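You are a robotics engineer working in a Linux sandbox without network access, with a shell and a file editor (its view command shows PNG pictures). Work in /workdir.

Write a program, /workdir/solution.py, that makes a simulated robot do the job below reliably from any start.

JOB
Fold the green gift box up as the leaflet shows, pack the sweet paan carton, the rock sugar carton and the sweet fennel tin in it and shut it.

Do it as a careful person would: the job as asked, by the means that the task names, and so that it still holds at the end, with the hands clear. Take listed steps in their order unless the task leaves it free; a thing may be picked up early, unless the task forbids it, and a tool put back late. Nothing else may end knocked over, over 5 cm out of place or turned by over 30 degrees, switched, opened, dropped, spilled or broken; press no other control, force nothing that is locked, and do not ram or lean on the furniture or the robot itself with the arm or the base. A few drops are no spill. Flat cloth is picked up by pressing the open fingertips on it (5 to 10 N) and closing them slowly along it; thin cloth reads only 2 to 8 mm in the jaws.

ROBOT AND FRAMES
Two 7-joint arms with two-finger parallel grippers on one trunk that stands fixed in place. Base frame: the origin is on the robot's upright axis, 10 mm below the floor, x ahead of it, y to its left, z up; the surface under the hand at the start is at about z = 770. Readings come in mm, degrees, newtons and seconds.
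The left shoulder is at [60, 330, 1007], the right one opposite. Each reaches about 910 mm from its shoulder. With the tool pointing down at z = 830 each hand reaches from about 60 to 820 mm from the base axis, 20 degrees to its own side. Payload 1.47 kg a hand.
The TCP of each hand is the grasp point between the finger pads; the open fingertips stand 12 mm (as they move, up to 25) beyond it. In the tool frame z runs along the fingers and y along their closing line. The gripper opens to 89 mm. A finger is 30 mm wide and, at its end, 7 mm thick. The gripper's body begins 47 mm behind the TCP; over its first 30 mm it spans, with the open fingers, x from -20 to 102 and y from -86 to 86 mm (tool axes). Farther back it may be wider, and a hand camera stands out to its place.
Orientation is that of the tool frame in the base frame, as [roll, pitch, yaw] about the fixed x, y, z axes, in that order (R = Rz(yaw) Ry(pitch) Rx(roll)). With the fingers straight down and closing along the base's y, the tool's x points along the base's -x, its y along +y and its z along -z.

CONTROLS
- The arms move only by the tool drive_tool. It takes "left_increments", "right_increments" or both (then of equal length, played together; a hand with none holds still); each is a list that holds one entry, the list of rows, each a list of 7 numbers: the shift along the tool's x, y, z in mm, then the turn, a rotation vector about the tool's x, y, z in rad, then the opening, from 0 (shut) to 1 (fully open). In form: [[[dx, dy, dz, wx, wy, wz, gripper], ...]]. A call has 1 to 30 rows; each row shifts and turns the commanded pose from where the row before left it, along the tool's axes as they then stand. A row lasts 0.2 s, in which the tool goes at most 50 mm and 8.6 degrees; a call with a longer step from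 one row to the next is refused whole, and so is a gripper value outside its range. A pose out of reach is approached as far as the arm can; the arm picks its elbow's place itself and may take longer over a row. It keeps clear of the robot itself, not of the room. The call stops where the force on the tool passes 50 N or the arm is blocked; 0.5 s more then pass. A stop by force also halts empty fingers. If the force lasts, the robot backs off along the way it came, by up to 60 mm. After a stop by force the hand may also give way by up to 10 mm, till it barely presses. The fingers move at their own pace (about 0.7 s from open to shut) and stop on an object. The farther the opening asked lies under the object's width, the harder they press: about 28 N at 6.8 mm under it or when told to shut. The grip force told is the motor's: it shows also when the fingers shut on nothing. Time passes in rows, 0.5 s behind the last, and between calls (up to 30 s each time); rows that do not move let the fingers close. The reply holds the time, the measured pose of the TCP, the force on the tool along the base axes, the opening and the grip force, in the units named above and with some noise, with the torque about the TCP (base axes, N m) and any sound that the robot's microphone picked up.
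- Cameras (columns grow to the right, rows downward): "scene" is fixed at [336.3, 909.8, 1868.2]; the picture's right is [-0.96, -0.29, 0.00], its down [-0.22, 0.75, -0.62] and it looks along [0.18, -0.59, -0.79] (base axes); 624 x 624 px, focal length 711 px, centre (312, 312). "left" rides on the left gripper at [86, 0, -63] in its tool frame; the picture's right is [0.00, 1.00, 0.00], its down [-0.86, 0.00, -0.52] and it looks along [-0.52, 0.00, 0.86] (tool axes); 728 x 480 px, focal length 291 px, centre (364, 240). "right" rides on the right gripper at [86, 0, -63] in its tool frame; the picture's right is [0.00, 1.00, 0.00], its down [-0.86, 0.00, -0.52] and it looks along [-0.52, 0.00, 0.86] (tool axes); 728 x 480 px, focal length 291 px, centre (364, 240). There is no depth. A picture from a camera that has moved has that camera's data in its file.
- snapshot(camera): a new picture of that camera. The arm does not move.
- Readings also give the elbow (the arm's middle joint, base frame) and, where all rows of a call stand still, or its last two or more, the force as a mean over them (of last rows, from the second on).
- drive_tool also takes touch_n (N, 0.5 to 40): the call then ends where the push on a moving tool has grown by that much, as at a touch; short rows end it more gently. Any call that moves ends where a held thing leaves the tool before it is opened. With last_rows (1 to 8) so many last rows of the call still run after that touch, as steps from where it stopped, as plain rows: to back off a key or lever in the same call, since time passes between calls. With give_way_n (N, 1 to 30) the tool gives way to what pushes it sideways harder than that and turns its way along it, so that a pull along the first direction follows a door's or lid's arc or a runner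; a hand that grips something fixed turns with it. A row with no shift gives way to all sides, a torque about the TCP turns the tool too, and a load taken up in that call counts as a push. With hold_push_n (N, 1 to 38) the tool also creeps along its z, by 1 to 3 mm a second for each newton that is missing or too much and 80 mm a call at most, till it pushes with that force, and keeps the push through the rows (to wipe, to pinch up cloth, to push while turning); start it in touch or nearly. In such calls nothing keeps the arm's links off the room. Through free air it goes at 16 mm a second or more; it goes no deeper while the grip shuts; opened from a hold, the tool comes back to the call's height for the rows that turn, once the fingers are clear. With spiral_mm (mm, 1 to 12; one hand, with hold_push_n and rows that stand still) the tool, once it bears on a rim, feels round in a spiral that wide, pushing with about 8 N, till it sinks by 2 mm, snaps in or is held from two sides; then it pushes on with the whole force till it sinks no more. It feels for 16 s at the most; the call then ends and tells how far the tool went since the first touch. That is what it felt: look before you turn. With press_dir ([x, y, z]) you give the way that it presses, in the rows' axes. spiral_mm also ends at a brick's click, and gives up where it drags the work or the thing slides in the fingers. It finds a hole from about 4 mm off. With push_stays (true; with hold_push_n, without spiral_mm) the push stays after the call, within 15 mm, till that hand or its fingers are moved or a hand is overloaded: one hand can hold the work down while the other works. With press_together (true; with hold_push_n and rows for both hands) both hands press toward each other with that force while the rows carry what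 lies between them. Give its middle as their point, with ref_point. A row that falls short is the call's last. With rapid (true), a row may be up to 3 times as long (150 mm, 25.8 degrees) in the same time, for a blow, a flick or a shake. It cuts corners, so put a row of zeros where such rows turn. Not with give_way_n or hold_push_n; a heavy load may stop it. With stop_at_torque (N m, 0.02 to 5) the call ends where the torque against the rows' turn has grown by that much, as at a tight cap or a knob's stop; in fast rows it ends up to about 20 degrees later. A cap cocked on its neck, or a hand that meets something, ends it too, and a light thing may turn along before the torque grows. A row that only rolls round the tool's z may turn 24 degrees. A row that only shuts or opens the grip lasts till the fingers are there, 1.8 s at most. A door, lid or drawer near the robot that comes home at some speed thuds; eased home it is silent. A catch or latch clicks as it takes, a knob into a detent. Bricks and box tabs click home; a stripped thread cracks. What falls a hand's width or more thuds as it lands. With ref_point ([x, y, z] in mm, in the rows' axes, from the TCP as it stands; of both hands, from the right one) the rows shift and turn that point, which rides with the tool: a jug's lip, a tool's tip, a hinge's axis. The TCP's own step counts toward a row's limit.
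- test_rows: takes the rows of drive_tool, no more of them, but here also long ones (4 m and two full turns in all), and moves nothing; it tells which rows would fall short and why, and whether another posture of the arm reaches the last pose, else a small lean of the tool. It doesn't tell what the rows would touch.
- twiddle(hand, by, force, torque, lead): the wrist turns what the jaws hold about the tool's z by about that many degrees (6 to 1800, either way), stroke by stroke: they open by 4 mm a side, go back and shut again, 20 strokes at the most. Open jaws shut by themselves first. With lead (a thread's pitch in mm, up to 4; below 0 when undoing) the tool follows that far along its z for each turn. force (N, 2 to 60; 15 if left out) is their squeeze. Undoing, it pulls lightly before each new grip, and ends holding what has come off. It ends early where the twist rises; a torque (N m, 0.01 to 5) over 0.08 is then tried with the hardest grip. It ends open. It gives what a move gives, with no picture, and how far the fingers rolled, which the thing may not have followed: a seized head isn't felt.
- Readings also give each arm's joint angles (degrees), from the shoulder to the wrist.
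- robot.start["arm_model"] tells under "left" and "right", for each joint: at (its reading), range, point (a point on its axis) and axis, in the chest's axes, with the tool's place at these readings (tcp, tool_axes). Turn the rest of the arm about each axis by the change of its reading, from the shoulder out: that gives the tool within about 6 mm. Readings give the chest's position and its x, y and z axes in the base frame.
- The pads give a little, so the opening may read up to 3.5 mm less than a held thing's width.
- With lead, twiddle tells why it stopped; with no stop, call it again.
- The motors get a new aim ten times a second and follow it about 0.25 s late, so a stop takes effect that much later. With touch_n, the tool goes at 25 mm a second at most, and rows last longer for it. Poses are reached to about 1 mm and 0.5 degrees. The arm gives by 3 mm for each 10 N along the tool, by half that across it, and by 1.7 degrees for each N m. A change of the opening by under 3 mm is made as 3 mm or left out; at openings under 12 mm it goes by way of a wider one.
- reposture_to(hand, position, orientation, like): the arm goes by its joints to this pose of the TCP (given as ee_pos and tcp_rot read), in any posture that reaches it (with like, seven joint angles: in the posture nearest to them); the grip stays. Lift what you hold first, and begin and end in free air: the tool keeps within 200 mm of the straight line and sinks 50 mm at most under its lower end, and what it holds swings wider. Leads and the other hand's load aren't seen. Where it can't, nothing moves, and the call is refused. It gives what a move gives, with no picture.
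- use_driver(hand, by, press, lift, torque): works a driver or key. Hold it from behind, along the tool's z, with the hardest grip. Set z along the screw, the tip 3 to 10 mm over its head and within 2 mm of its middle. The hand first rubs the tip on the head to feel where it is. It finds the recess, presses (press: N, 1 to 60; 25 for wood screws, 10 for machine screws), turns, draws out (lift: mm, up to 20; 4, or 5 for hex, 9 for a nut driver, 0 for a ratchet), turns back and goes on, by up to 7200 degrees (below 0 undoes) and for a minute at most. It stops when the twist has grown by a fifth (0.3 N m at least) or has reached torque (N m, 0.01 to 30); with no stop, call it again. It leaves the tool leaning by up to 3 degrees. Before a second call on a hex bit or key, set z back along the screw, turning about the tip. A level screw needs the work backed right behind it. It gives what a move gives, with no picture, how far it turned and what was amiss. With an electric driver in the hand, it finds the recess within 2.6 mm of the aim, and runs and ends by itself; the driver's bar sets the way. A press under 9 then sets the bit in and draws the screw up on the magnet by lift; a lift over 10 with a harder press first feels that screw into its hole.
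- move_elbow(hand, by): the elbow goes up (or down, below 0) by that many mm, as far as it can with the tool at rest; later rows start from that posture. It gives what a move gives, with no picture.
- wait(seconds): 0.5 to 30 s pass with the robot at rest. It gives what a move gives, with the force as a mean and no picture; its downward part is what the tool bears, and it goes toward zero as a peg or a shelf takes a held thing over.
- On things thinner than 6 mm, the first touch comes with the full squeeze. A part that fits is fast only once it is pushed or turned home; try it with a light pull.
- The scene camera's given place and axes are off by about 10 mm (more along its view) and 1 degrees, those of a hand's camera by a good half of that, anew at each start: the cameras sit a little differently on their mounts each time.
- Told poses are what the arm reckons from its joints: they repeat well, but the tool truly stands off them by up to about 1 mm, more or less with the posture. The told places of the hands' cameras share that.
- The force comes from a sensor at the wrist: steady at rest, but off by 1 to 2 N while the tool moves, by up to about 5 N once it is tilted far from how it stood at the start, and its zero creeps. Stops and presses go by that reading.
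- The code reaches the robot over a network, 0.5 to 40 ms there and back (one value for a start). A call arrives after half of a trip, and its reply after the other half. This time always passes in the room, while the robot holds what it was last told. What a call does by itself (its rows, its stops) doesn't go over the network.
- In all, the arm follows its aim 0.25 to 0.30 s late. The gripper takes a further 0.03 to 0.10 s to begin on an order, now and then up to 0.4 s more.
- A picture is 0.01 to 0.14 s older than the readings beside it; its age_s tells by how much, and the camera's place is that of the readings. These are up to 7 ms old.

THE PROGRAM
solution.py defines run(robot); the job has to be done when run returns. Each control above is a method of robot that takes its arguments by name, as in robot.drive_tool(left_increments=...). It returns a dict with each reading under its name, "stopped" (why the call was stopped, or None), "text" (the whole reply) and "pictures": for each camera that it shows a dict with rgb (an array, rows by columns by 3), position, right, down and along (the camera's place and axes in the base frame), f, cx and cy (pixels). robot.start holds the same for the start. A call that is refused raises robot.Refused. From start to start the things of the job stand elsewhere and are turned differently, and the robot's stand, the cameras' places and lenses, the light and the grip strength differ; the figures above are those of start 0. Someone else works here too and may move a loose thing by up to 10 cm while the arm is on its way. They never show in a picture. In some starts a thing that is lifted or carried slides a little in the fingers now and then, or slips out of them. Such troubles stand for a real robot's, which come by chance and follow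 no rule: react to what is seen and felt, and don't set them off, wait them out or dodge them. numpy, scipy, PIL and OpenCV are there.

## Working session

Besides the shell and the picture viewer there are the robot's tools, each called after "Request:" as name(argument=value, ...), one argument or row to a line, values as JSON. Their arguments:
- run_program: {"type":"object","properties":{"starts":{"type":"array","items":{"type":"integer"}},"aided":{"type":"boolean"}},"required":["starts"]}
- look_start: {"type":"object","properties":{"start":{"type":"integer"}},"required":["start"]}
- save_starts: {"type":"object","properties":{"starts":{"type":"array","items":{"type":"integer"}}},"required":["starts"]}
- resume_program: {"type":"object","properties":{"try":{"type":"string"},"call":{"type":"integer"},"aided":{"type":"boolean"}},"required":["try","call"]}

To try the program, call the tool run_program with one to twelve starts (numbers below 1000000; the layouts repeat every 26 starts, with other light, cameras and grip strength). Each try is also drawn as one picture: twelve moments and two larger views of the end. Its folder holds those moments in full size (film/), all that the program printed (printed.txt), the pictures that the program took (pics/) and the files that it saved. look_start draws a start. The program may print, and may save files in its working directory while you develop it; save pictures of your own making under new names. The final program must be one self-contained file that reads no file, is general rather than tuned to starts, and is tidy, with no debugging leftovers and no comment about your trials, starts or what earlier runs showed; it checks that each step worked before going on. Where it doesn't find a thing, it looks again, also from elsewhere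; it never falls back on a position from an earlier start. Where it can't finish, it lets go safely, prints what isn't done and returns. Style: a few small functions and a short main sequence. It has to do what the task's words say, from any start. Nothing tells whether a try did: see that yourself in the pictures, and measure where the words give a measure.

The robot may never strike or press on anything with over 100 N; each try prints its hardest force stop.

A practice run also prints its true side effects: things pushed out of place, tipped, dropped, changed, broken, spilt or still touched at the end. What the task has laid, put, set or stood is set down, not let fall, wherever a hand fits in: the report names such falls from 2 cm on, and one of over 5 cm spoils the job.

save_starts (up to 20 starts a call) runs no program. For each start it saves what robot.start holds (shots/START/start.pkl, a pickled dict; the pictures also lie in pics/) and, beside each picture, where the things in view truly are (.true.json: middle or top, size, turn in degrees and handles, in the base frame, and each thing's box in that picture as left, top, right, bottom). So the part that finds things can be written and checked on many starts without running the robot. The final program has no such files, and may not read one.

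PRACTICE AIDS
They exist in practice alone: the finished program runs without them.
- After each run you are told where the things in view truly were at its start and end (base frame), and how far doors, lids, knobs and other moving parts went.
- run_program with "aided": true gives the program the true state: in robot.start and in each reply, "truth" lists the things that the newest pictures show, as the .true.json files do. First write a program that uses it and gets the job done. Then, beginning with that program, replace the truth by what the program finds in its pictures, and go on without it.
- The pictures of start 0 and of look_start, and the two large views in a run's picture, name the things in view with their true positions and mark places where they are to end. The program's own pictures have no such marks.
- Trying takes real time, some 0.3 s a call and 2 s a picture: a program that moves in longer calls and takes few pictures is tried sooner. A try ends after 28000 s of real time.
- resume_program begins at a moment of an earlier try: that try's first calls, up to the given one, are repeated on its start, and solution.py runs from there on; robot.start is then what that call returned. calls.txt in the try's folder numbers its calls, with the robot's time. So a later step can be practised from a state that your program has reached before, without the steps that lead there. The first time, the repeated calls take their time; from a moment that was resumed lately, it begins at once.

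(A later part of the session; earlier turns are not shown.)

View /workdir/tmp/m.jpg

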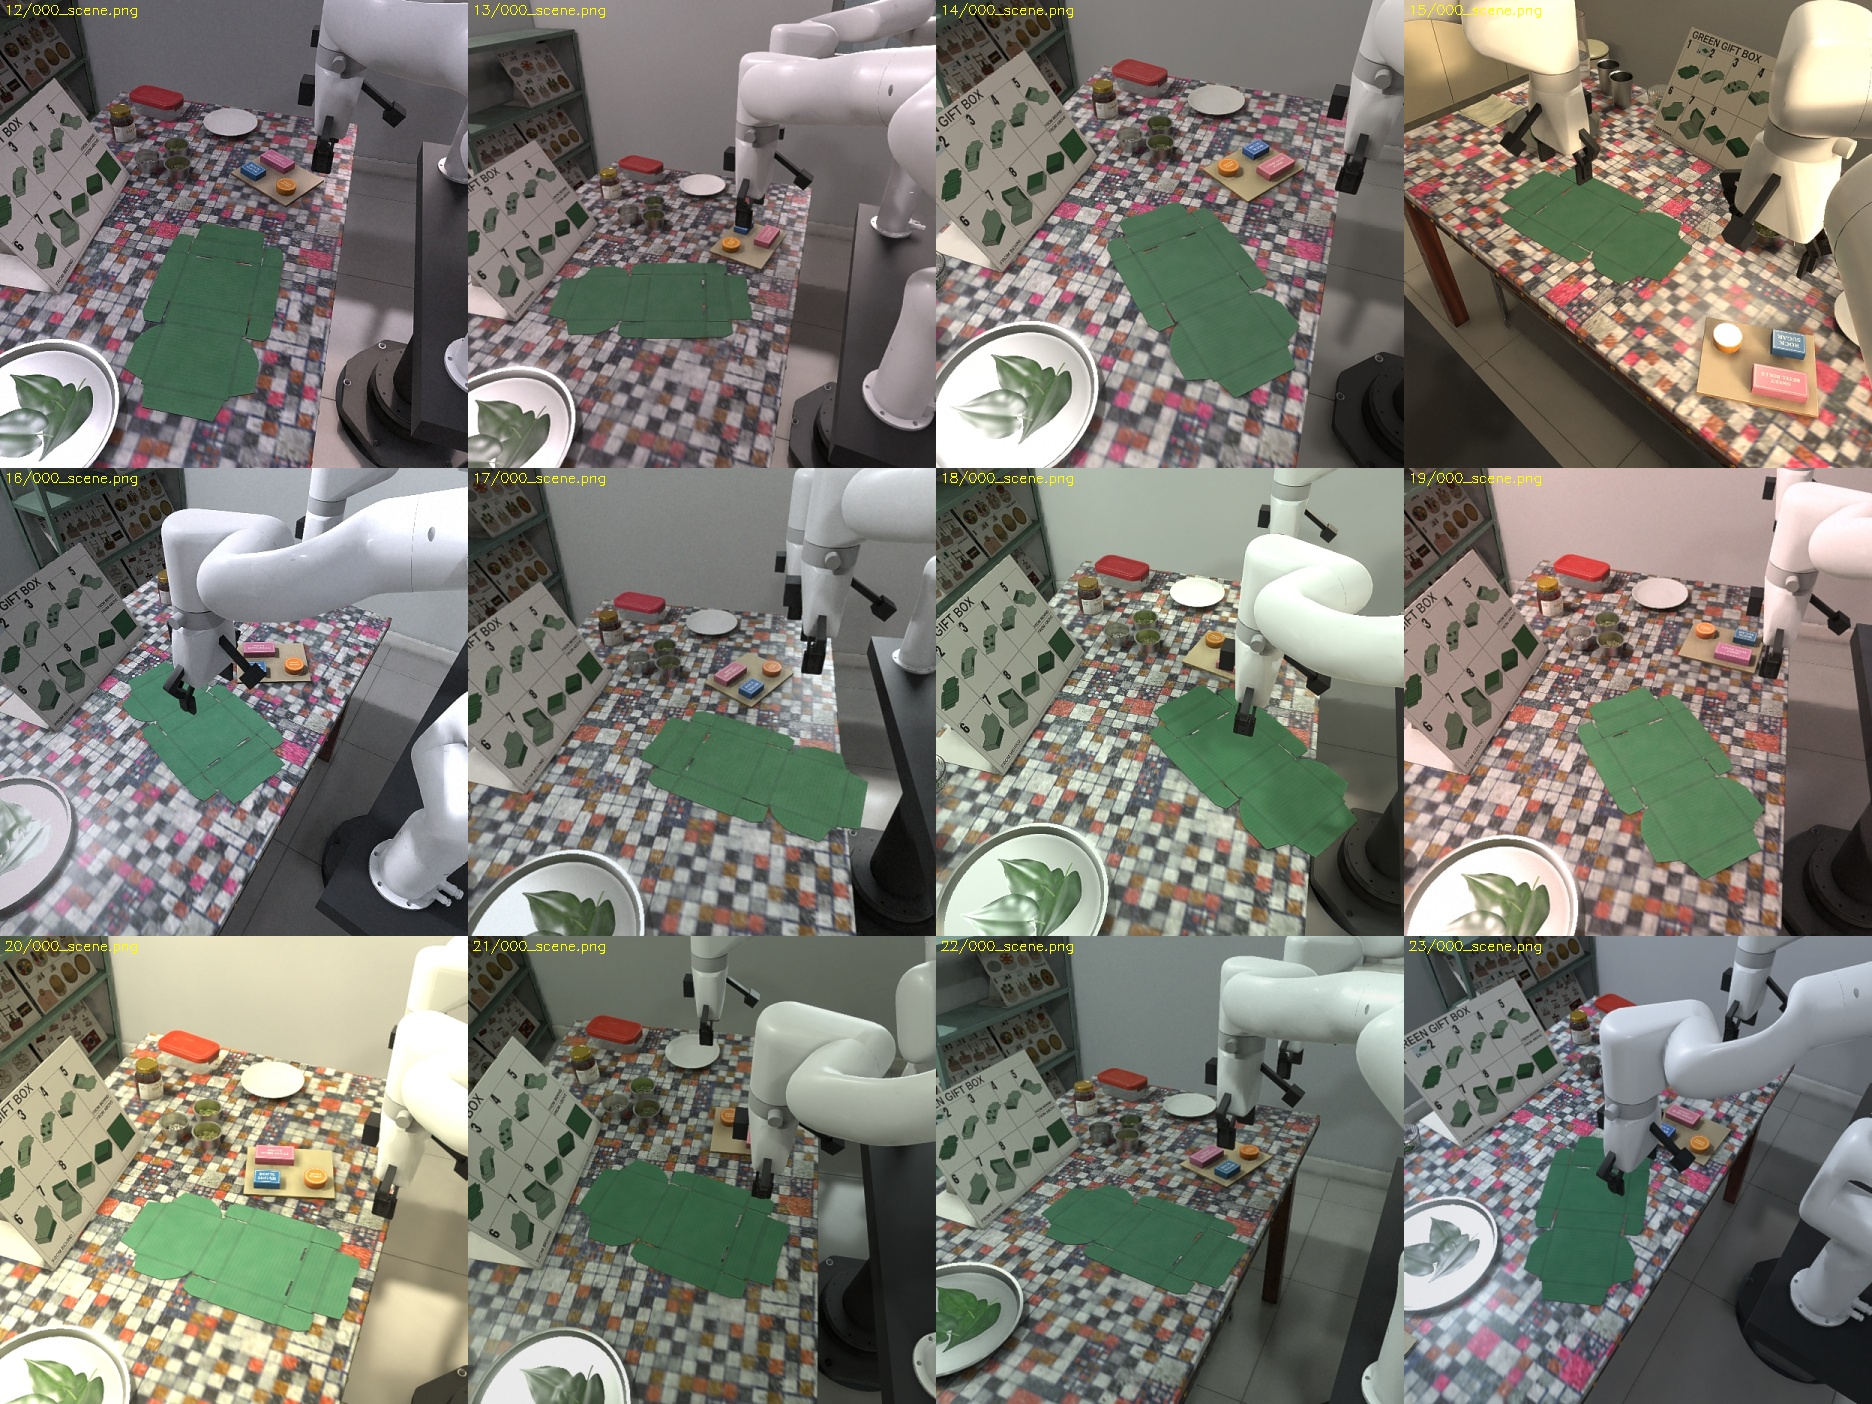

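```bash
cd /workdir; mkdir -p dev; cat > dev/base.py <<'E'
import numpy as np, cv2, pickle
from scipy.spatial.transform import Rotation as Rot
np.set_printoptions(precision=1, suppress=True, linewidth=200)

def unit(v):
    v=np.asarray(v,float); return v/np.linalg.norm(v)
def Rz(a): return Rot.from_euler('z',a,degrees=True).as_matrix()
def Ry(a): return Rot.from_euler('y',a,degrees=True).as_matrix()
def Rx(a): return Rot.from_euler('x',a,degrees=True).as_matrix()
DOWN=np.diag([-1.,1,-1])

class Bot:
    def __init__(s, robot):
        s.r=robot; s.last=dict(robot.start)
        s.grip={h: min(1,robot.start[h+'_width']/88.8) for h in('left','right')}
    def pose(s,h):
        return np.array(s.last[h+'_ee_pos'],float), Rot.from_euler('xyz',s.last[h+'_tcp_rot'],degrees=True).as_matrix()
    def rows(s,h,wps,step=40,turn=8):
        p,R=s.pose(h); g=s.grip[h]; out=[]
        for (q,Q,w) in wps:
            q=p if q is None else np.array(q,float); Q=R if Q is None else Q; w=g if w is None else w/88.8
            rv=Rot.from_matrix(R.T@Q).as_rotvec()
            n=int(max(1,np.ceil(np.linalg.norm(q-p)/step),np.ceil(np.degrees(np.linalg.norm(rv))/turn)))
            Rk=R
            for k in range(n):
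                out.append([*(Rk.T@(q-p)/n),*(rv/n),min(1,w)]); Rk=Rk@Rot.from_rotvec(rv/n).as_matrix()
            p,R,g=q,Q,w
        s.grip[h]=min(1,g)
        return [[float(x) for x in r] for r in out]
    def go(s,h,*wps,step=40,turn=8,**kw):
        rows=s.rows(h,wps,step,turn)
        for i in range(0,len(rows),30):
            r=s.r.drive_tool(**{h+'_increments':[rows[i:i+30]]},**kw); s.last.update(r)
            if r['stopped']: print('STOP',r['stopped']); break
        return r
    def snap(s,c):
        r=s.r.snapshot(camera=c); s.last.update(r); return r['pictures'][c]
E
cat > dev/t1.py <<'E'
def run(robot):
    b=Bot(robot)
    print([k for k in dir(robot) if not k.startswith('_')])
    r=b.go('left',([700,150,1050],Ry(-35)@DOWN,None))
    print(r['text']); print(r.keys(), r['pictures'].keys())
    b.snap('left')
    r=b.go('left',([800,80,1000],Ry(-35)@DOWN,None));print(r['text'])
    b.snap('left')
    r=b.go('left',([800,220,1000],Ry(-35)@DOWN,None));print(r['text'])
    b.snap('left')
    print(b.last['text'])
    b.snap('scene')
E
cat dev/base.py dev/t1.py > solution.py
python3 - <<'E'
import json,numpy as np
def ray(f,u,v,z):
    c=json.load(open(f)); d=np.array(c['along'])+np.array(c['right'])*(u-c['cx'])/c['f']+np.array(c['down'])*(v-c['cy'])/c['f']
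    p=np.array(c['position']); return p+d*(z-p[2])/d[2]
print(ray('/workdir/start0/pics/000_left.json',260,391,770),ray('/workdir/start0/pics/000_left.json',435,398,770))
print(ray('/workdir/start0/pics/000_left.json',10,92,770),ray('/workdir/start0/pics/000_left.json',720,160,770))
E
```

```text
[919.65687886 -54.12345023 770.        ] [947.26370658 365.87964245 770.        ]
[ 284.13556512 -250.35393164  770.        ] [367.83220711 690.74227656 770.        ]
```

Request:
run_program(
  starts=[0],
  aided=true,
)

```text
start 0: the program ran to its end; ended at 7 s after 7 calls; force stops 0; side effects: none; picture: runs/003_start0/film.png
truly, at the start (base frame, mm): green gift box middle [576.0, 217.0, 771.0], turned 59.0 degrees; sweet paan carton middle [433.0, -111.0, 788.0], turned 23.0 degrees; green gift box inside top [574.0, 217.0, 773.0], turned 59.0 degrees; rock sugar carton middle [451.0, -192.0, 788.0], turned 23.0 degrees; sweet fennel tin middle [547.0, -142.0, 788.0], turned 23.0 degrees; sweets board middle [481.0, -134.0, 774.0], turned 23.0 degrees; green gift box left lid wing middle [363.0, 232.0, 771.0], turned to 0.0 degrees (shut 90.0, open 0.0); green gift box left back ear middle [439.0, 174.0, 771.0], turned to 0.0 degrees (shut 90.0, open 0.0); green gift box lid middle [415.0, 312.0, 771.0], turned to -0.0 degrees (shut 90.0, open 0.0); green gift box lid flap middle [340.0, 356.0, 771.0], turned to 0.0 degrees (shut 90.0, open 0.0); green gift box back wall middle [493.0, 266.0, 771.0], turned to -0.0 degrees (shut 90.0, open 0.0); green gift box left side middle [521.0, 125.0, 771.0], turned to -0.0 degrees (shut 90.0, open 0.0); green gift box right lid wing middle [461.0, 396.0, 771.0], turned to 0.0 degrees (shut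 90.0, open 0.0); green gift box left front ear middle [605.0, 76.0, 771.0], turned to -0.0 degrees (shut 90.0, open 0.0); green gift box right back ear middle [547.0, 357.0, 771.0], turned to 0.0 degrees (shut 90.0, open 0.0)
truly, at the end (base frame, mm): green gift box middle [576.0, 217.0, 771.0], turned 59.0 degrees; sweet paan carton middle [433.0, -111.0, 788.0], turned 23.0 degrees; green gift box inside top [574.0, 217.0, 773.0], turned 59.0 degrees; rock sugar carton middle [451.0, -192.0, 788.0], turned 23.0 degrees; sweet fennel tin middle [547.0, -142.0, 788.0], turned 23.0 degrees; green gift box right front ear middle [714.0, 258.0, 771.0], turned to -0.0 degrees (shut 90.0, open 0.0); green gift box inner wall middle [706.0, 139.0, 771.0], turned to -0.0 degrees (shut 90.0, open 0.0); green gift box wall top middle [682.0, 153.0, 771.0], turned to -0.0 degrees (shut 90.0, open 0.0); green gift box front wall middle [658.0, 167.0, 771.0], turned to -0.0 degrees (shut 90.0, open 0.0); leaflet middle [1027.0, 148.0, 902.0], turned -96.0 degrees; green gift box right side middle [630.0, 308.0, 771.0], turned to -0.0 degrees (shut 90.0, open 0.0); sweets board middle [481.0, -134.0, 774.0], turned 23.0 degrees; green gift box left front ear middle [605.0, 76.0, 771.0], turned to -0.0 degrees (shut 90.0, open 0.0); green gift box right back ear middle [547.0, 357.0, 771.0], turned to 0.0 degrees (shut 90.0, open 0.0); green gift box left side middle [521.0, 125.0, 771.0], turned to -0.0 degrees (shut 90.0, open 0.0); steel cup of fennel seeds middle [765.0, -94.0, 790.0], turned -95.0 degrees
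truly, parts that move: green gift box left lid wing turns from 90 (shut) to 0 (open) degrees: 0 at the start, 0 to 0 on the way, 0 at the end; green gift box left back ear turns from 90 (shut) to 0 (open) degrees: 0 at the start, 0 to 0 on the way, 0 at the end; green gift box lid turns from 90 (shut) to 0 (open) degrees: -0 at the start, -0 to -0 on the way, -0 at the end; green gift box lid flap turns from 90 (shut) to 0 (open) degrees: 0 at the start, 0 to 0 on the way, 0 at the end; green gift box back wall turns from 90 (shut) to 0 (open) degrees: -0 at the start, -0 to -0 on the way, -0 at the end; green gift box left side turns from 90 (shut) to 0 (open) degrees: -0 at the start, -0 to -0 on the way, -0 at the end; green gift box right lid wing turns from 90 (shut) to 0 (open) degrees: 0 at the start, 0 to 0 on the way, 0 at the end; green gift box left front ear turns from 90 (shut) to 0 (open) degrees: -0 at the start, -0 to -0 on the way, -0 at the end
-0.1, -0.06]
left_width: 88.8
left_grip_force: 0.1
left_joint angles: [60.7, 20.1, -48.7, 99.1, 8.1, 34.0, -166.9]
left_elbow: [160.2, 233.0, 1270.1]
right_ee_pos: [377.3, -105.1, 1079.1]
right_tcp_rot: [180.0, 0.0, 180.0]
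right_ft_force: [0.1, 0.0, 0.1]
right_torque: [0.0, 0.01, 0.0]
right_width: 88.8
right_grip_force: 0.1
right_joint angles: [50.3, -17.9, -12.5, 116.3, -3.9, 81.2, -141.1]
right_elbow: [42.1, -368.9, 1302.1]
left joints allow a turn about the tool's z of: [10.0, -360.0]
chest position: [-0.1, 0.0, 1007.0]
chest axes: [[1.0, 0.0, 0.0001], [0.0, 1.0, 0.0], [-0.0001, 0.0, 1.0]]
dict_keys(['stopped', 'text', 'time_s', 'left_ee_pos', 'left_tcp_rot', 'left_ft_force', 'left_torque', 'left_width', 'left_grip_force', 'left_joint angles', 'left_elbow', 'right_ee_pos', 'right_tcp_rot', 'right_ft_force', 'right_torque', 'right_width', 'right_grip_force', 'right_joint angles', 'right_elbow', "left joints allow a turn about the tool's z of", 'chest position', 'chest axes', 'truth', 'pictures']) dict_keys([])
time_s: 4.7
left_ee_pos: [799.6, 80.0, 1001.0]
left_tcp_rot: [179.9, 35.4, 179.7]
left_ft_force: [0.2, 0.3, -0.3]
left_torque: [-0.08, -0.01, -0.07]
left_width: 88.8
left_grip_force: 0.0
left_joint angles: [41.9, 45.7, -34.0, 66.1, 15.7, 40.3, -165.4]
left_elbow: [258.1, 191.9, 1180.0]
right_ee_pos: [377.4, -105.0, 1079.1]
right_tcp_rot: [180.0, 0.0, 180.0]
right_ft_force: [-0.1, 0.2, 0.0]
right_torque: [-0.03, -0.01, 0.0]
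right_width: 88.8
right_grip_force: 0.1
right_joint angles: [50.3, -17.9, -12.5, 116.2, -3.9, 81.2, -141.1]
right_elbow: [43.1, -369.1, 1302.1]
left joints allow a turn about the tool's z of: [30.0, -360.0]
chest position: [0.0, 0.0, 1007.0]
chest axes: [[1.0, 0.0, 0.0], [0.0, 1.0, 0.0], [0.0, 0.0, 1.0]]
time_s: 6.8
left_ee_pos: [799.8, 219.9, 998.3]
left_tcp_rot: [179.9, 35.1, 180.0]
left_ft_force: [-0.1, 0.0, -0.5]
left_torque: [-0.05, -0.07, -0.04]
left_width: 88.8
left_grip_force: 0.0
left_joint angles: [22.0, 33.3, -16.4, 81.7, 4.9, 31.4, -172.4]
left_elbow: [254.0, 268.0, 1224.1]
right_ee_pos: [377.3, -105.1, 1079.1]
right_tcp_rot: [180.0, 0.0, 180.0]
right_ft_force: [-0.1, 0.2, 0.1]
right_torque: [-0.03, -0.01, 0.0]
right_width: 88.8
right_grip_force: 0.1
right_joint angles: [50.3, -17.9, -12.5, 116.3, -3.9, 81.2, -141.1]
right_elbow: [42.1, -369.2, 1302.0]
left joints allow a turn about the tool's z of: [30.0, -360.0]
chest position: [0.0, 0.0, 1007.0]
chest axes: [[1.0, 0.0, 0.0], [0.0, 1.0, 0.0], [0.0, 0.0, 1.0]]
taken
```

```bash
cd /workdir; ls -R runs/003_start0; head -5 runs/003_start0/printed.txt; cat runs/003_start0/calls.txt | cut -c1-300; python3 - <<'E'
import cv2,glob
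fs=sorted(glob.glob('runs/003_start0/pics/*left.png'))
import numpy as np
ims=[cv2.resize(cv2.imread(f)[::-1,::-1],None,fx=2,fy=2,interpolation=cv2.INTER_CUBIC) for f in fs[-2:]]
cv2.imwrite('tmp/m.jpg',np.vstack(ims))
E
```

```text
runs/003_start0:
calls.txt
film
film.png
pics
printed.txt
solution.py

runs/003_start0/film:
00_0s.png
01_0s.png
02_7s.png
03_7s.png
04_7s.png
05_7s.png
06_7s.png
07_7s.png
08_7s.png
09_7s.png
10_7s.png
11_7s.png

runs/003_start0/pics:
000_left.json
000_left.png
000_right.json
000_right.png
000_scene.json
000_scene.png
002_left.json
002_left.png
004_left.json
004_left.png
007_left.json
007_left.png
008_scene.json
008_scene.png
['Refused', 'start']
time_s: 2.6
left_ee_pos: [700.5, 148.7, 1050.8]
left_tcp_rot: [179.9, 34.6, -179.9]
left_ft_force: [-0.3, -0.1, -0.4]
1 2.6 s drive_tool
2 2.6 s snapshot
3 4.7 s drive_tool
4 4.7 s snapshot
5 6.8 s drive_tool
6 6.8 s snapshot
7 6.8 s snapshot
```

View /workdir/tmp/m.jpg

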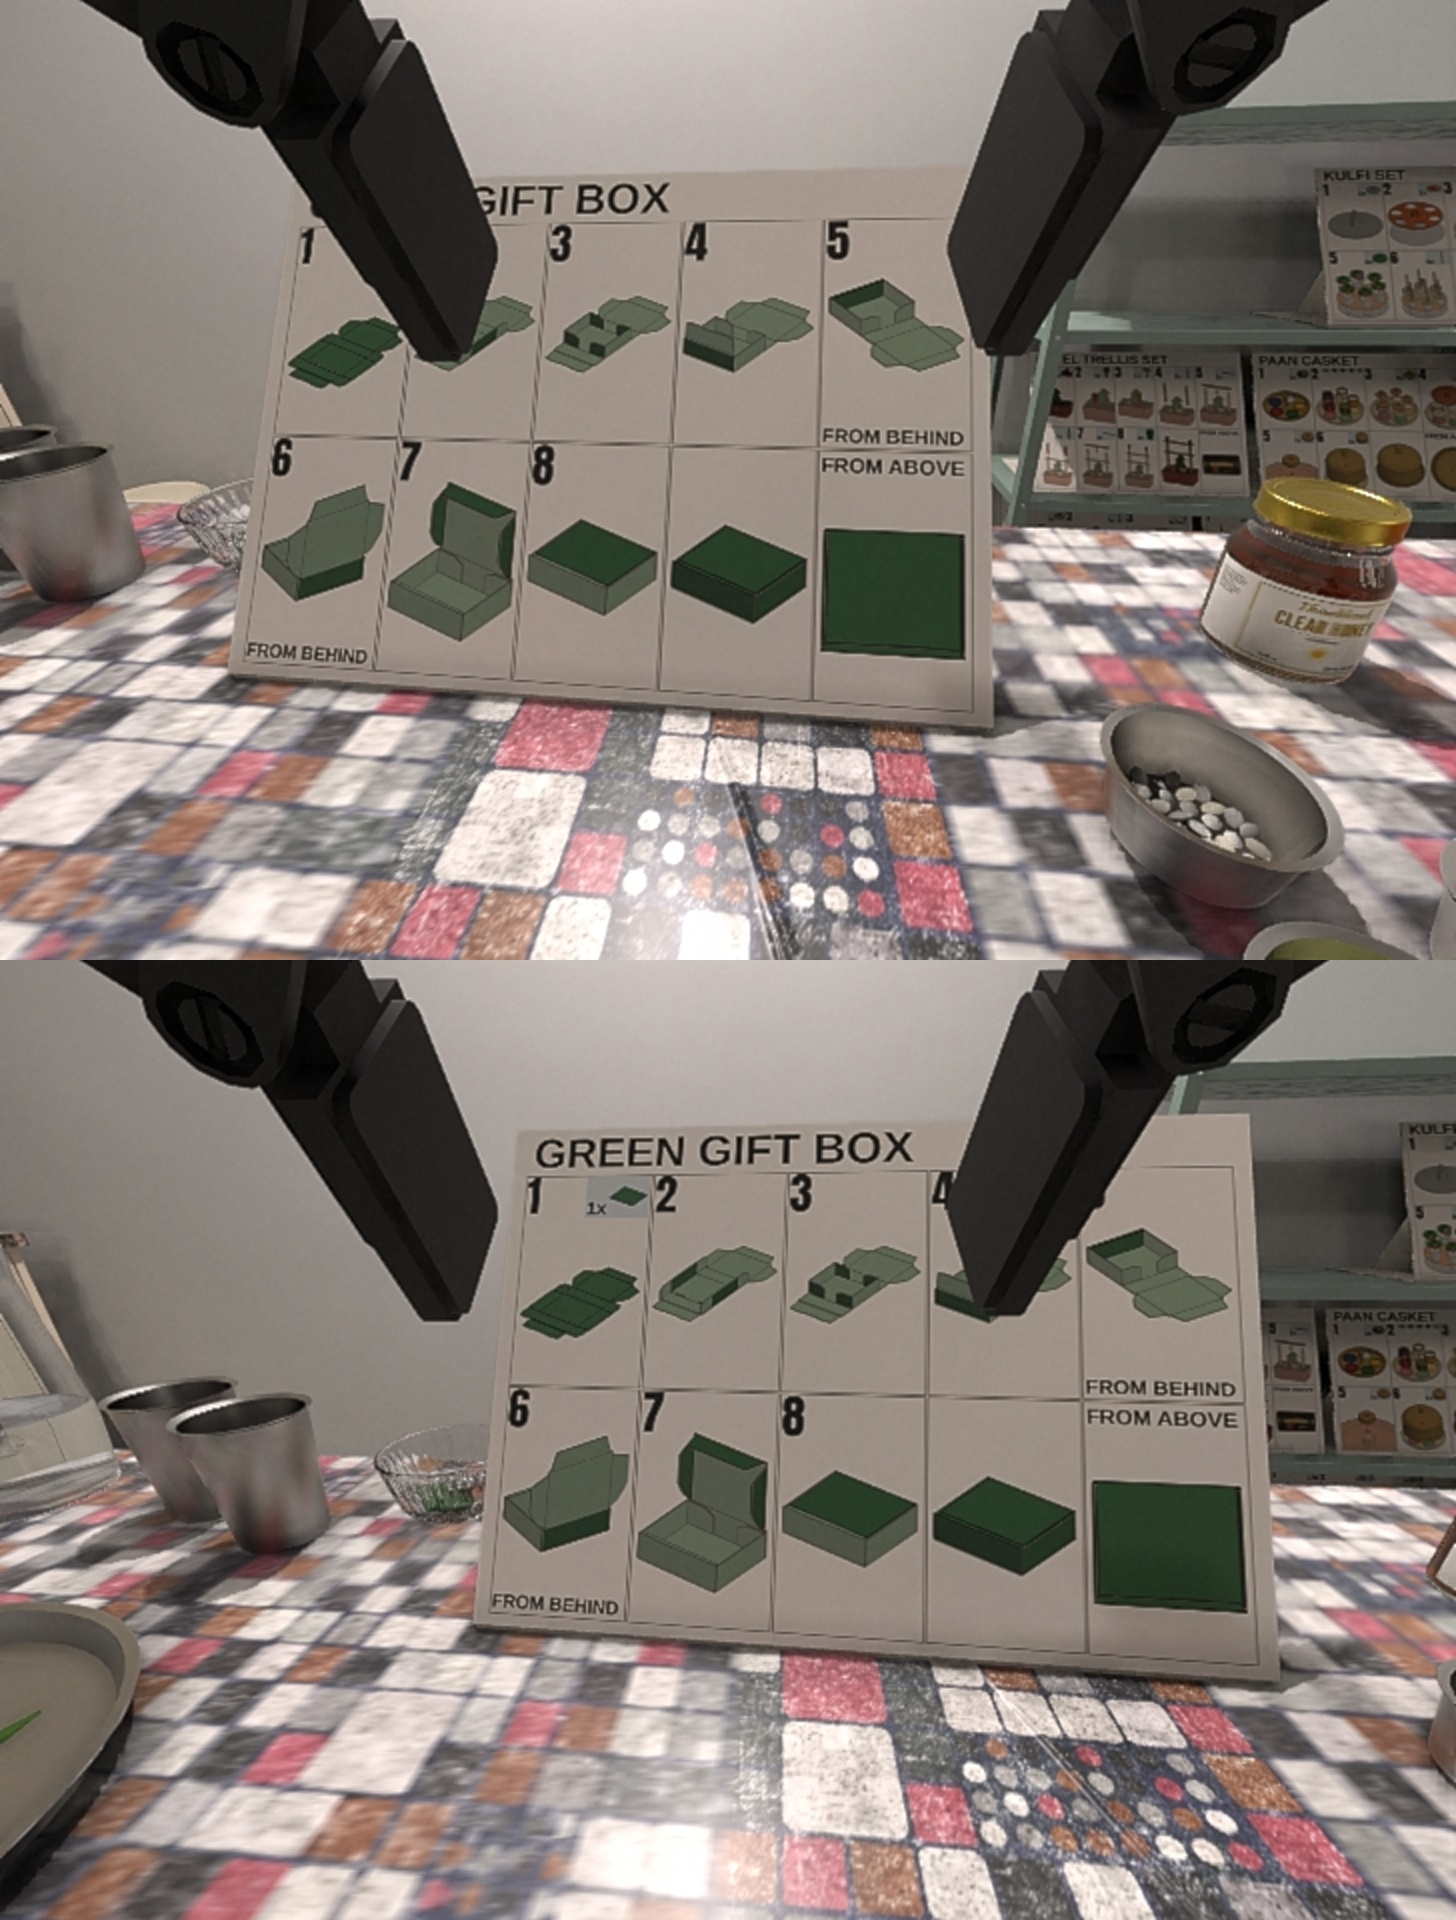

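```bash
cd /workdir; cat > dev/t2.py <<'E'
def run(robot):
    b=Bot(robot)
    for y,z in((280,1040),(150,1040),(20,1040),(20,930),(150,930),(280,930)):
        x=(960 if z>1000 else 905)+0.1*(y-150)
        r=b.go('left',([x-20,y,z],Ry(-40)@DOWN,None)); print(r['left_ee_pos'])
        b.snap('left')
    b.go('left',([700,200,1000],Ry(-20)@DOWN,None))
    C=np.array([576,217,771.]); R=Rz(59)
    for p in ([0,60,200],[-70,-90,90],[70,-90,90],[70,80,90],[-70,80,90],[-50,220,90],[50,220,90]):
        Q=Ry(31)@DOWN
        cam=C+R@np.array(p)+[0,0,40]
        tcp=cam-Q@np.array([86,0,-63])
        r=b.go('left',(tcp,Q,None)); print(tcp,r['left_ee_pos'],r['left_joint angles'])
        robot.wait(seconds=0.5)
        b.snap('left')
    b.go('left',([400,250,1000],DOWN,None))
    b.go('left',([400,120,1000],Rz(-90)@Ry(-59)@DOWN,None)); print(b.last['text'])
    for yaw in (0,90):
      for w in (88.8,40,0):
        b.go('right',([400,-50,920],Rz(yaw)@DOWN,w));robot.wait(seconds=1)
        b.snap('left'); print(b.last['right_ee_pos'],b.last['right_width'],b.last['right_joint angles'])
E
cat dev/base.py dev/t2.py > solution.py
```

```text
(no output)
```

Request:
run_program(
  starts=[0],
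  aided=true,
)

```text
start 0: the program ran to its end; ended at 56 s after 54 calls; force stops 0; side effects: none; picture: runs/004_start0/film.png
truly, at the start (base frame, mm): green gift box middle [576.0, 217.0, 771.0], turned 59.0 degrees; sweet paan carton middle [433.0, -111.0, 788.0], turned 23.0 degrees; green gift box inside top [574.0, 217.0, 773.0], turned 59.0 degrees; rock sugar carton middle [451.0, -192.0, 788.0], turned 23.0 degrees; sweet fennel tin middle [547.0, -142.0, 788.0], turned 23.0 degrees; sweets board middle [481.0, -134.0, 774.0], turned 23.0 degrees; green gift box left lid wing middle [363.0, 232.0, 771.0], turned to 0.0 degrees (shut 90.0, open 0.0); green gift box left back ear middle [439.0, 174.0, 771.0], turned to 0.0 degrees (shut 90.0, open 0.0); green gift box lid middle [415.0, 312.0, 771.0], turned to -0.0 degrees (shut 90.0, open 0.0); green gift box lid flap middle [340.0, 356.0, 771.0], turned to 0.0 degrees (shut 90.0, open 0.0); green gift box back wall middle [493.0, 266.0, 771.0], turned to -0.0 degrees (shut 90.0, open 0.0); green gift box left side middle [521.0, 125.0, 771.0], turned to -0.0 degrees (shut 90.0, open 0.0); green gift box right lid wing middle [461.0, 396.0, 771.0], turned to 0.0 degrees (shut 90.0, open 0.0); green gift box left front ear middle [605.0, 76.0, 771.0], turned to -0.0 degrees (shut 90.0, open 0.0); green gift box right back ear middle [547.0, 357.0, 771.0], turned to 0.0 degrees (shut 90.0, open 0.0)
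truly, at the end (base frame, mm): green gift box middle [576.0, 217.0, 771.0], turned 59.0 degrees; sweet paan carton middle [433.0, -111.0, 788.0], turned 23.0 degrees; green gift box inside top [574.0, 217.0, 773.0], turned 59.0 degrees; rock sugar carton middle [451.0, -192.0, 788.0], turned 23.0 degrees; sweet fennel tin middle [547.0, -142.0, 788.0], turned 23.0 degrees; sweets board middle [481.0, -134.0, 774.0], turned 23.0 degrees; green gift box left back ear middle [439.0, 174.0, 771.0], turned to 0.0 degrees (shut 90.0, open 0.0); green gift box left lid wing middle [363.0, 232.0, 771.0], turned to 0.0 degrees (shut 90.0, open 0.0); green gift box left side middle [521.0, 125.0, 771.0], turned to -0.0 degrees (shut 90.0, open 0.0); green gift box back wall middle [493.0, 266.0, 771.0], turned to -0.0 degrees (shut 90.0, open 0.0); green gift box lid middle [415.0, 312.0, 771.0], turned to -0.0 degrees (shut 90.0, open 0.0); green gift box left front ear middle [605.0, 76.0, 771.0], turned to -0.0 degrees (shut 90.0, open 0.0); green gift box lid flap middle [340.0, 356.0, 771.0], turned to 0.0 degrees (shut 90.0, open 0.0); green gift box right lid wing middle [461.0, 396.0, 771.0], turned to 0.0 degrees (shut 90.0, open 0.0); green gift box right back ear middle [547.0, 357.0, 771.0], turned to 0.0 degrees (shut 90.0, open 0.0); green gift box front wall middle [658.0, 167.0, 771.0], turned to -0.0 degrees (shut 90.0, open 0.0)
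truly, parts that move: green gift box left lid wing turns from 90 (shut) to 0 (open) degrees: 0 at the start, 0 to 0 on the way, 0 at the end; green gift box left back ear turns from 90 (shut) to 0 (open) degrees: 0 at the start, 0 to 0 on the way, 0 at the end; green gift box lid turns from 90 (shut) to 0 (open) degrees: -0 at the start, -0 to -0 on the way, -0 at the end; green gift box lid flap turns from 90 (shut) to 0 (open) degrees: 0 at the start, 0 to 0 on the way, 0 at the end; green gift box back wall turns from 90 (shut) to 0 (open) degrees: -0 at the start, -0 to -0 on the way, -0 at the end; green gift box left side turns from 90 (shut) to 0 (open) degrees: -0 at the start, -0 to -0 on the way, -0 at the end; green gift box right lid wing turns from 90 (shut) to 0 (open) degrees: 0 at the start, 0 to 0 on the way, 0 at the end; green gift box left front ear turns from 90 (shut) to 0 (open) degrees: -0 at the start, -0 to -0 on the way, -0 at the end
[879.1, 269.4, 1049.0]
[879.9, 265.5, 1047.7]
[880.8, 254.7, 1046.3]
[872.8, 86.6, 963.3]
[884.9, 147.9, 932.0]
[897.6, 281.9, 928.6]
[565.8 247.9 912.7] [565.9, 246.7, 915.8] [2.8, 38.6, 6.9, 70.5, 0.7, 101.6, -170.8]
[658.4 110.6 802.7] [621.0, 163.7, 843.0] [11.6, 72.2, 8.6, 23.2, -0.1, 114.9, -163.9]
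[730.5 230.6 802.7] [620.8, 165.1, 842.8] [11.2, 71.3, 9.0, 25.0, -0.4, 114.1, -163.9]
[584.7 318.2 802.7] [584.4, 317.3, 802.9] [-5.2, 48.3, 9.5, 73.2, -5.3, 89.9, -175.4]
[512.6 198.2 802.7] [513.5, 199.0, 801.7] [0.8, 37.3, 15.0, 93.5, -1.3, 80.1, -164.1]
[402.9 287.5 802.7] [401.9, 286.7, 803.2] [-8.2, 17.0, 14.1, 125.0, -0.8, 69.7, -172.8]
[454.4 373.2 802.7] [455.4, 372.3, 803.0] [-27.9, 27.0, 25.4, 112.1, -12.4, 75.3, -175.4]
time_s: 35.5
left_ee_pos: [400.0, 150.9, 1001.1]
left_tcp_rot: [-166.7, 45.0, 121.3]
left_ft_force: [-0.4, 0.0, -0.3]
left_torque: [-0.04, -0.06, 0.09]
left_width: 88.8
left_grip_force: 0.1
left_joint angles: [-76.9, 117.6, 119.1, 148.1, -73.6, 82.4, -175.1]
left_elbow: [166.1, 584.0, 894.2]
left hand out of reach, approached as far as the arm can: row 11 (row 11: joint 2, 7 at its end (1 is at the shoulder); short by 8.0 mm and 8.0 degrees)
right_ee_pos: [377.4, -105.4, 1079.2]
right_tcp_rot: [180.0, 0.0, 180.0]
right_ft_force: [0.1, 0.2, 0.0]
right_torque: [-0.03, 0.0, -0.01]
right_width: 88.8
right_grip_force: 0.1
right_joint angles: [50.2, -17.9, -12.5, 116.3, -3.9, 81.2, -141.1]
right_elbow: [41.9, -369.0, 1302.0]
left joints allow a turn about the tool's z of: [0.0, -360.0]
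chest position: [0.0, 0.0, 1007.0]
chest axes: [[1.0, -0.0001, 0.0], [0.0001, 1.0, 0.0], [0.0, 0.0, 1.0]]
[399.3, -49.8, 919.6] 88.8 [50.9, -2.3, -11.2, 127.7, -0.6, 54.8, -140.0]
[400.4, -50.0, 920.6] 40.0 [50.8, -2.4, -11.2, 127.6, -0.6, 54.7, -140.1]
[400.3, -49.8, 919.7] 0.0 [50.8, -2.3, -11.2, 127.7, -0.6, 54.6, -140.1]
[398.3, -51.2, 918.9] 88.8 [163.2, -112.9, -49.5, 120.2, -92.6, 135.7, -175.3]
[399.0, -50.0, 918.7] 40.0 [163.3, -112.7, -49.6, 120.0, -92.7, 135.5, -175.3]
[399.3, -50.4, 919.8] 0.0 [160.8, -109.6, -52.3, 119.9, -90.2, 132.1, -175.2]
```

```bash
cd /workdir; ls runs/004_start0/pics/*.png; python3 - <<'E'
import cv2,glob
fs=sorted(glob.glob('runs/004_start0/pics/*left.png'))[1:]
import numpy as np
ims=[cv2.imread(f)[::-1,::-1] for f in fs]
cv2.imwrite('tmp/m.jpg',cv2.resize(np.vstack([np.hstack([ims[0],ims[3]]),np.hstack([ims[5],ims[4]])]),None,fx=1.35,fy=1.35,interpolation=cv2.INTER_CUBIC))
cv2.imwrite('tmp/m2.jpg',np.vstack([np.hstack([ims[6],ims[7]]),np.hstack([ims[9],ims[10]]),np.hstack([ims[11],ims[12]])]))
cv2.imwrite('tmp/m3.jpg',np.vstack([np.hstack([ims[13],ims[16]]),np.hstack([ims[14],ims[17]]),np.hstack([ims[15],ims[18]])]))
E
```

```text
runs/004_start0/pics/000_left.png
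runs/004_start0/pics/000_right.png
runs/004_start0/pics/000_scene.png
runs/004_start0/pics/002_left.png
runs/004_start0/pics/004_left.png
runs/004_start0/pics/007_left.png
runs/004_start0/pics/009_left.png
runs/004_start0/pics/011_left.png
runs/004_start0/pics/013_left.png
runs/004_start0/pics/018_left.png
runs/004_start0/pics/022_left.png
runs/004_start0/pics/025_left.png
runs/004_start0/pics/028_left.png
runs/004_start0/pics/032_left.png
runs/004_start0/pics/035_left.png
runs/004_start0/pics/039_left.png
runs/004_start0/pics/045_left.png
runs/004_start0/pics/049_left.png
runs/004_start0/pics/052_left.png
runs/004_start0/pics/056_left.png
runs/004_start0/pics/059_left.png
runs/004_start0/pics/063_left.png
```

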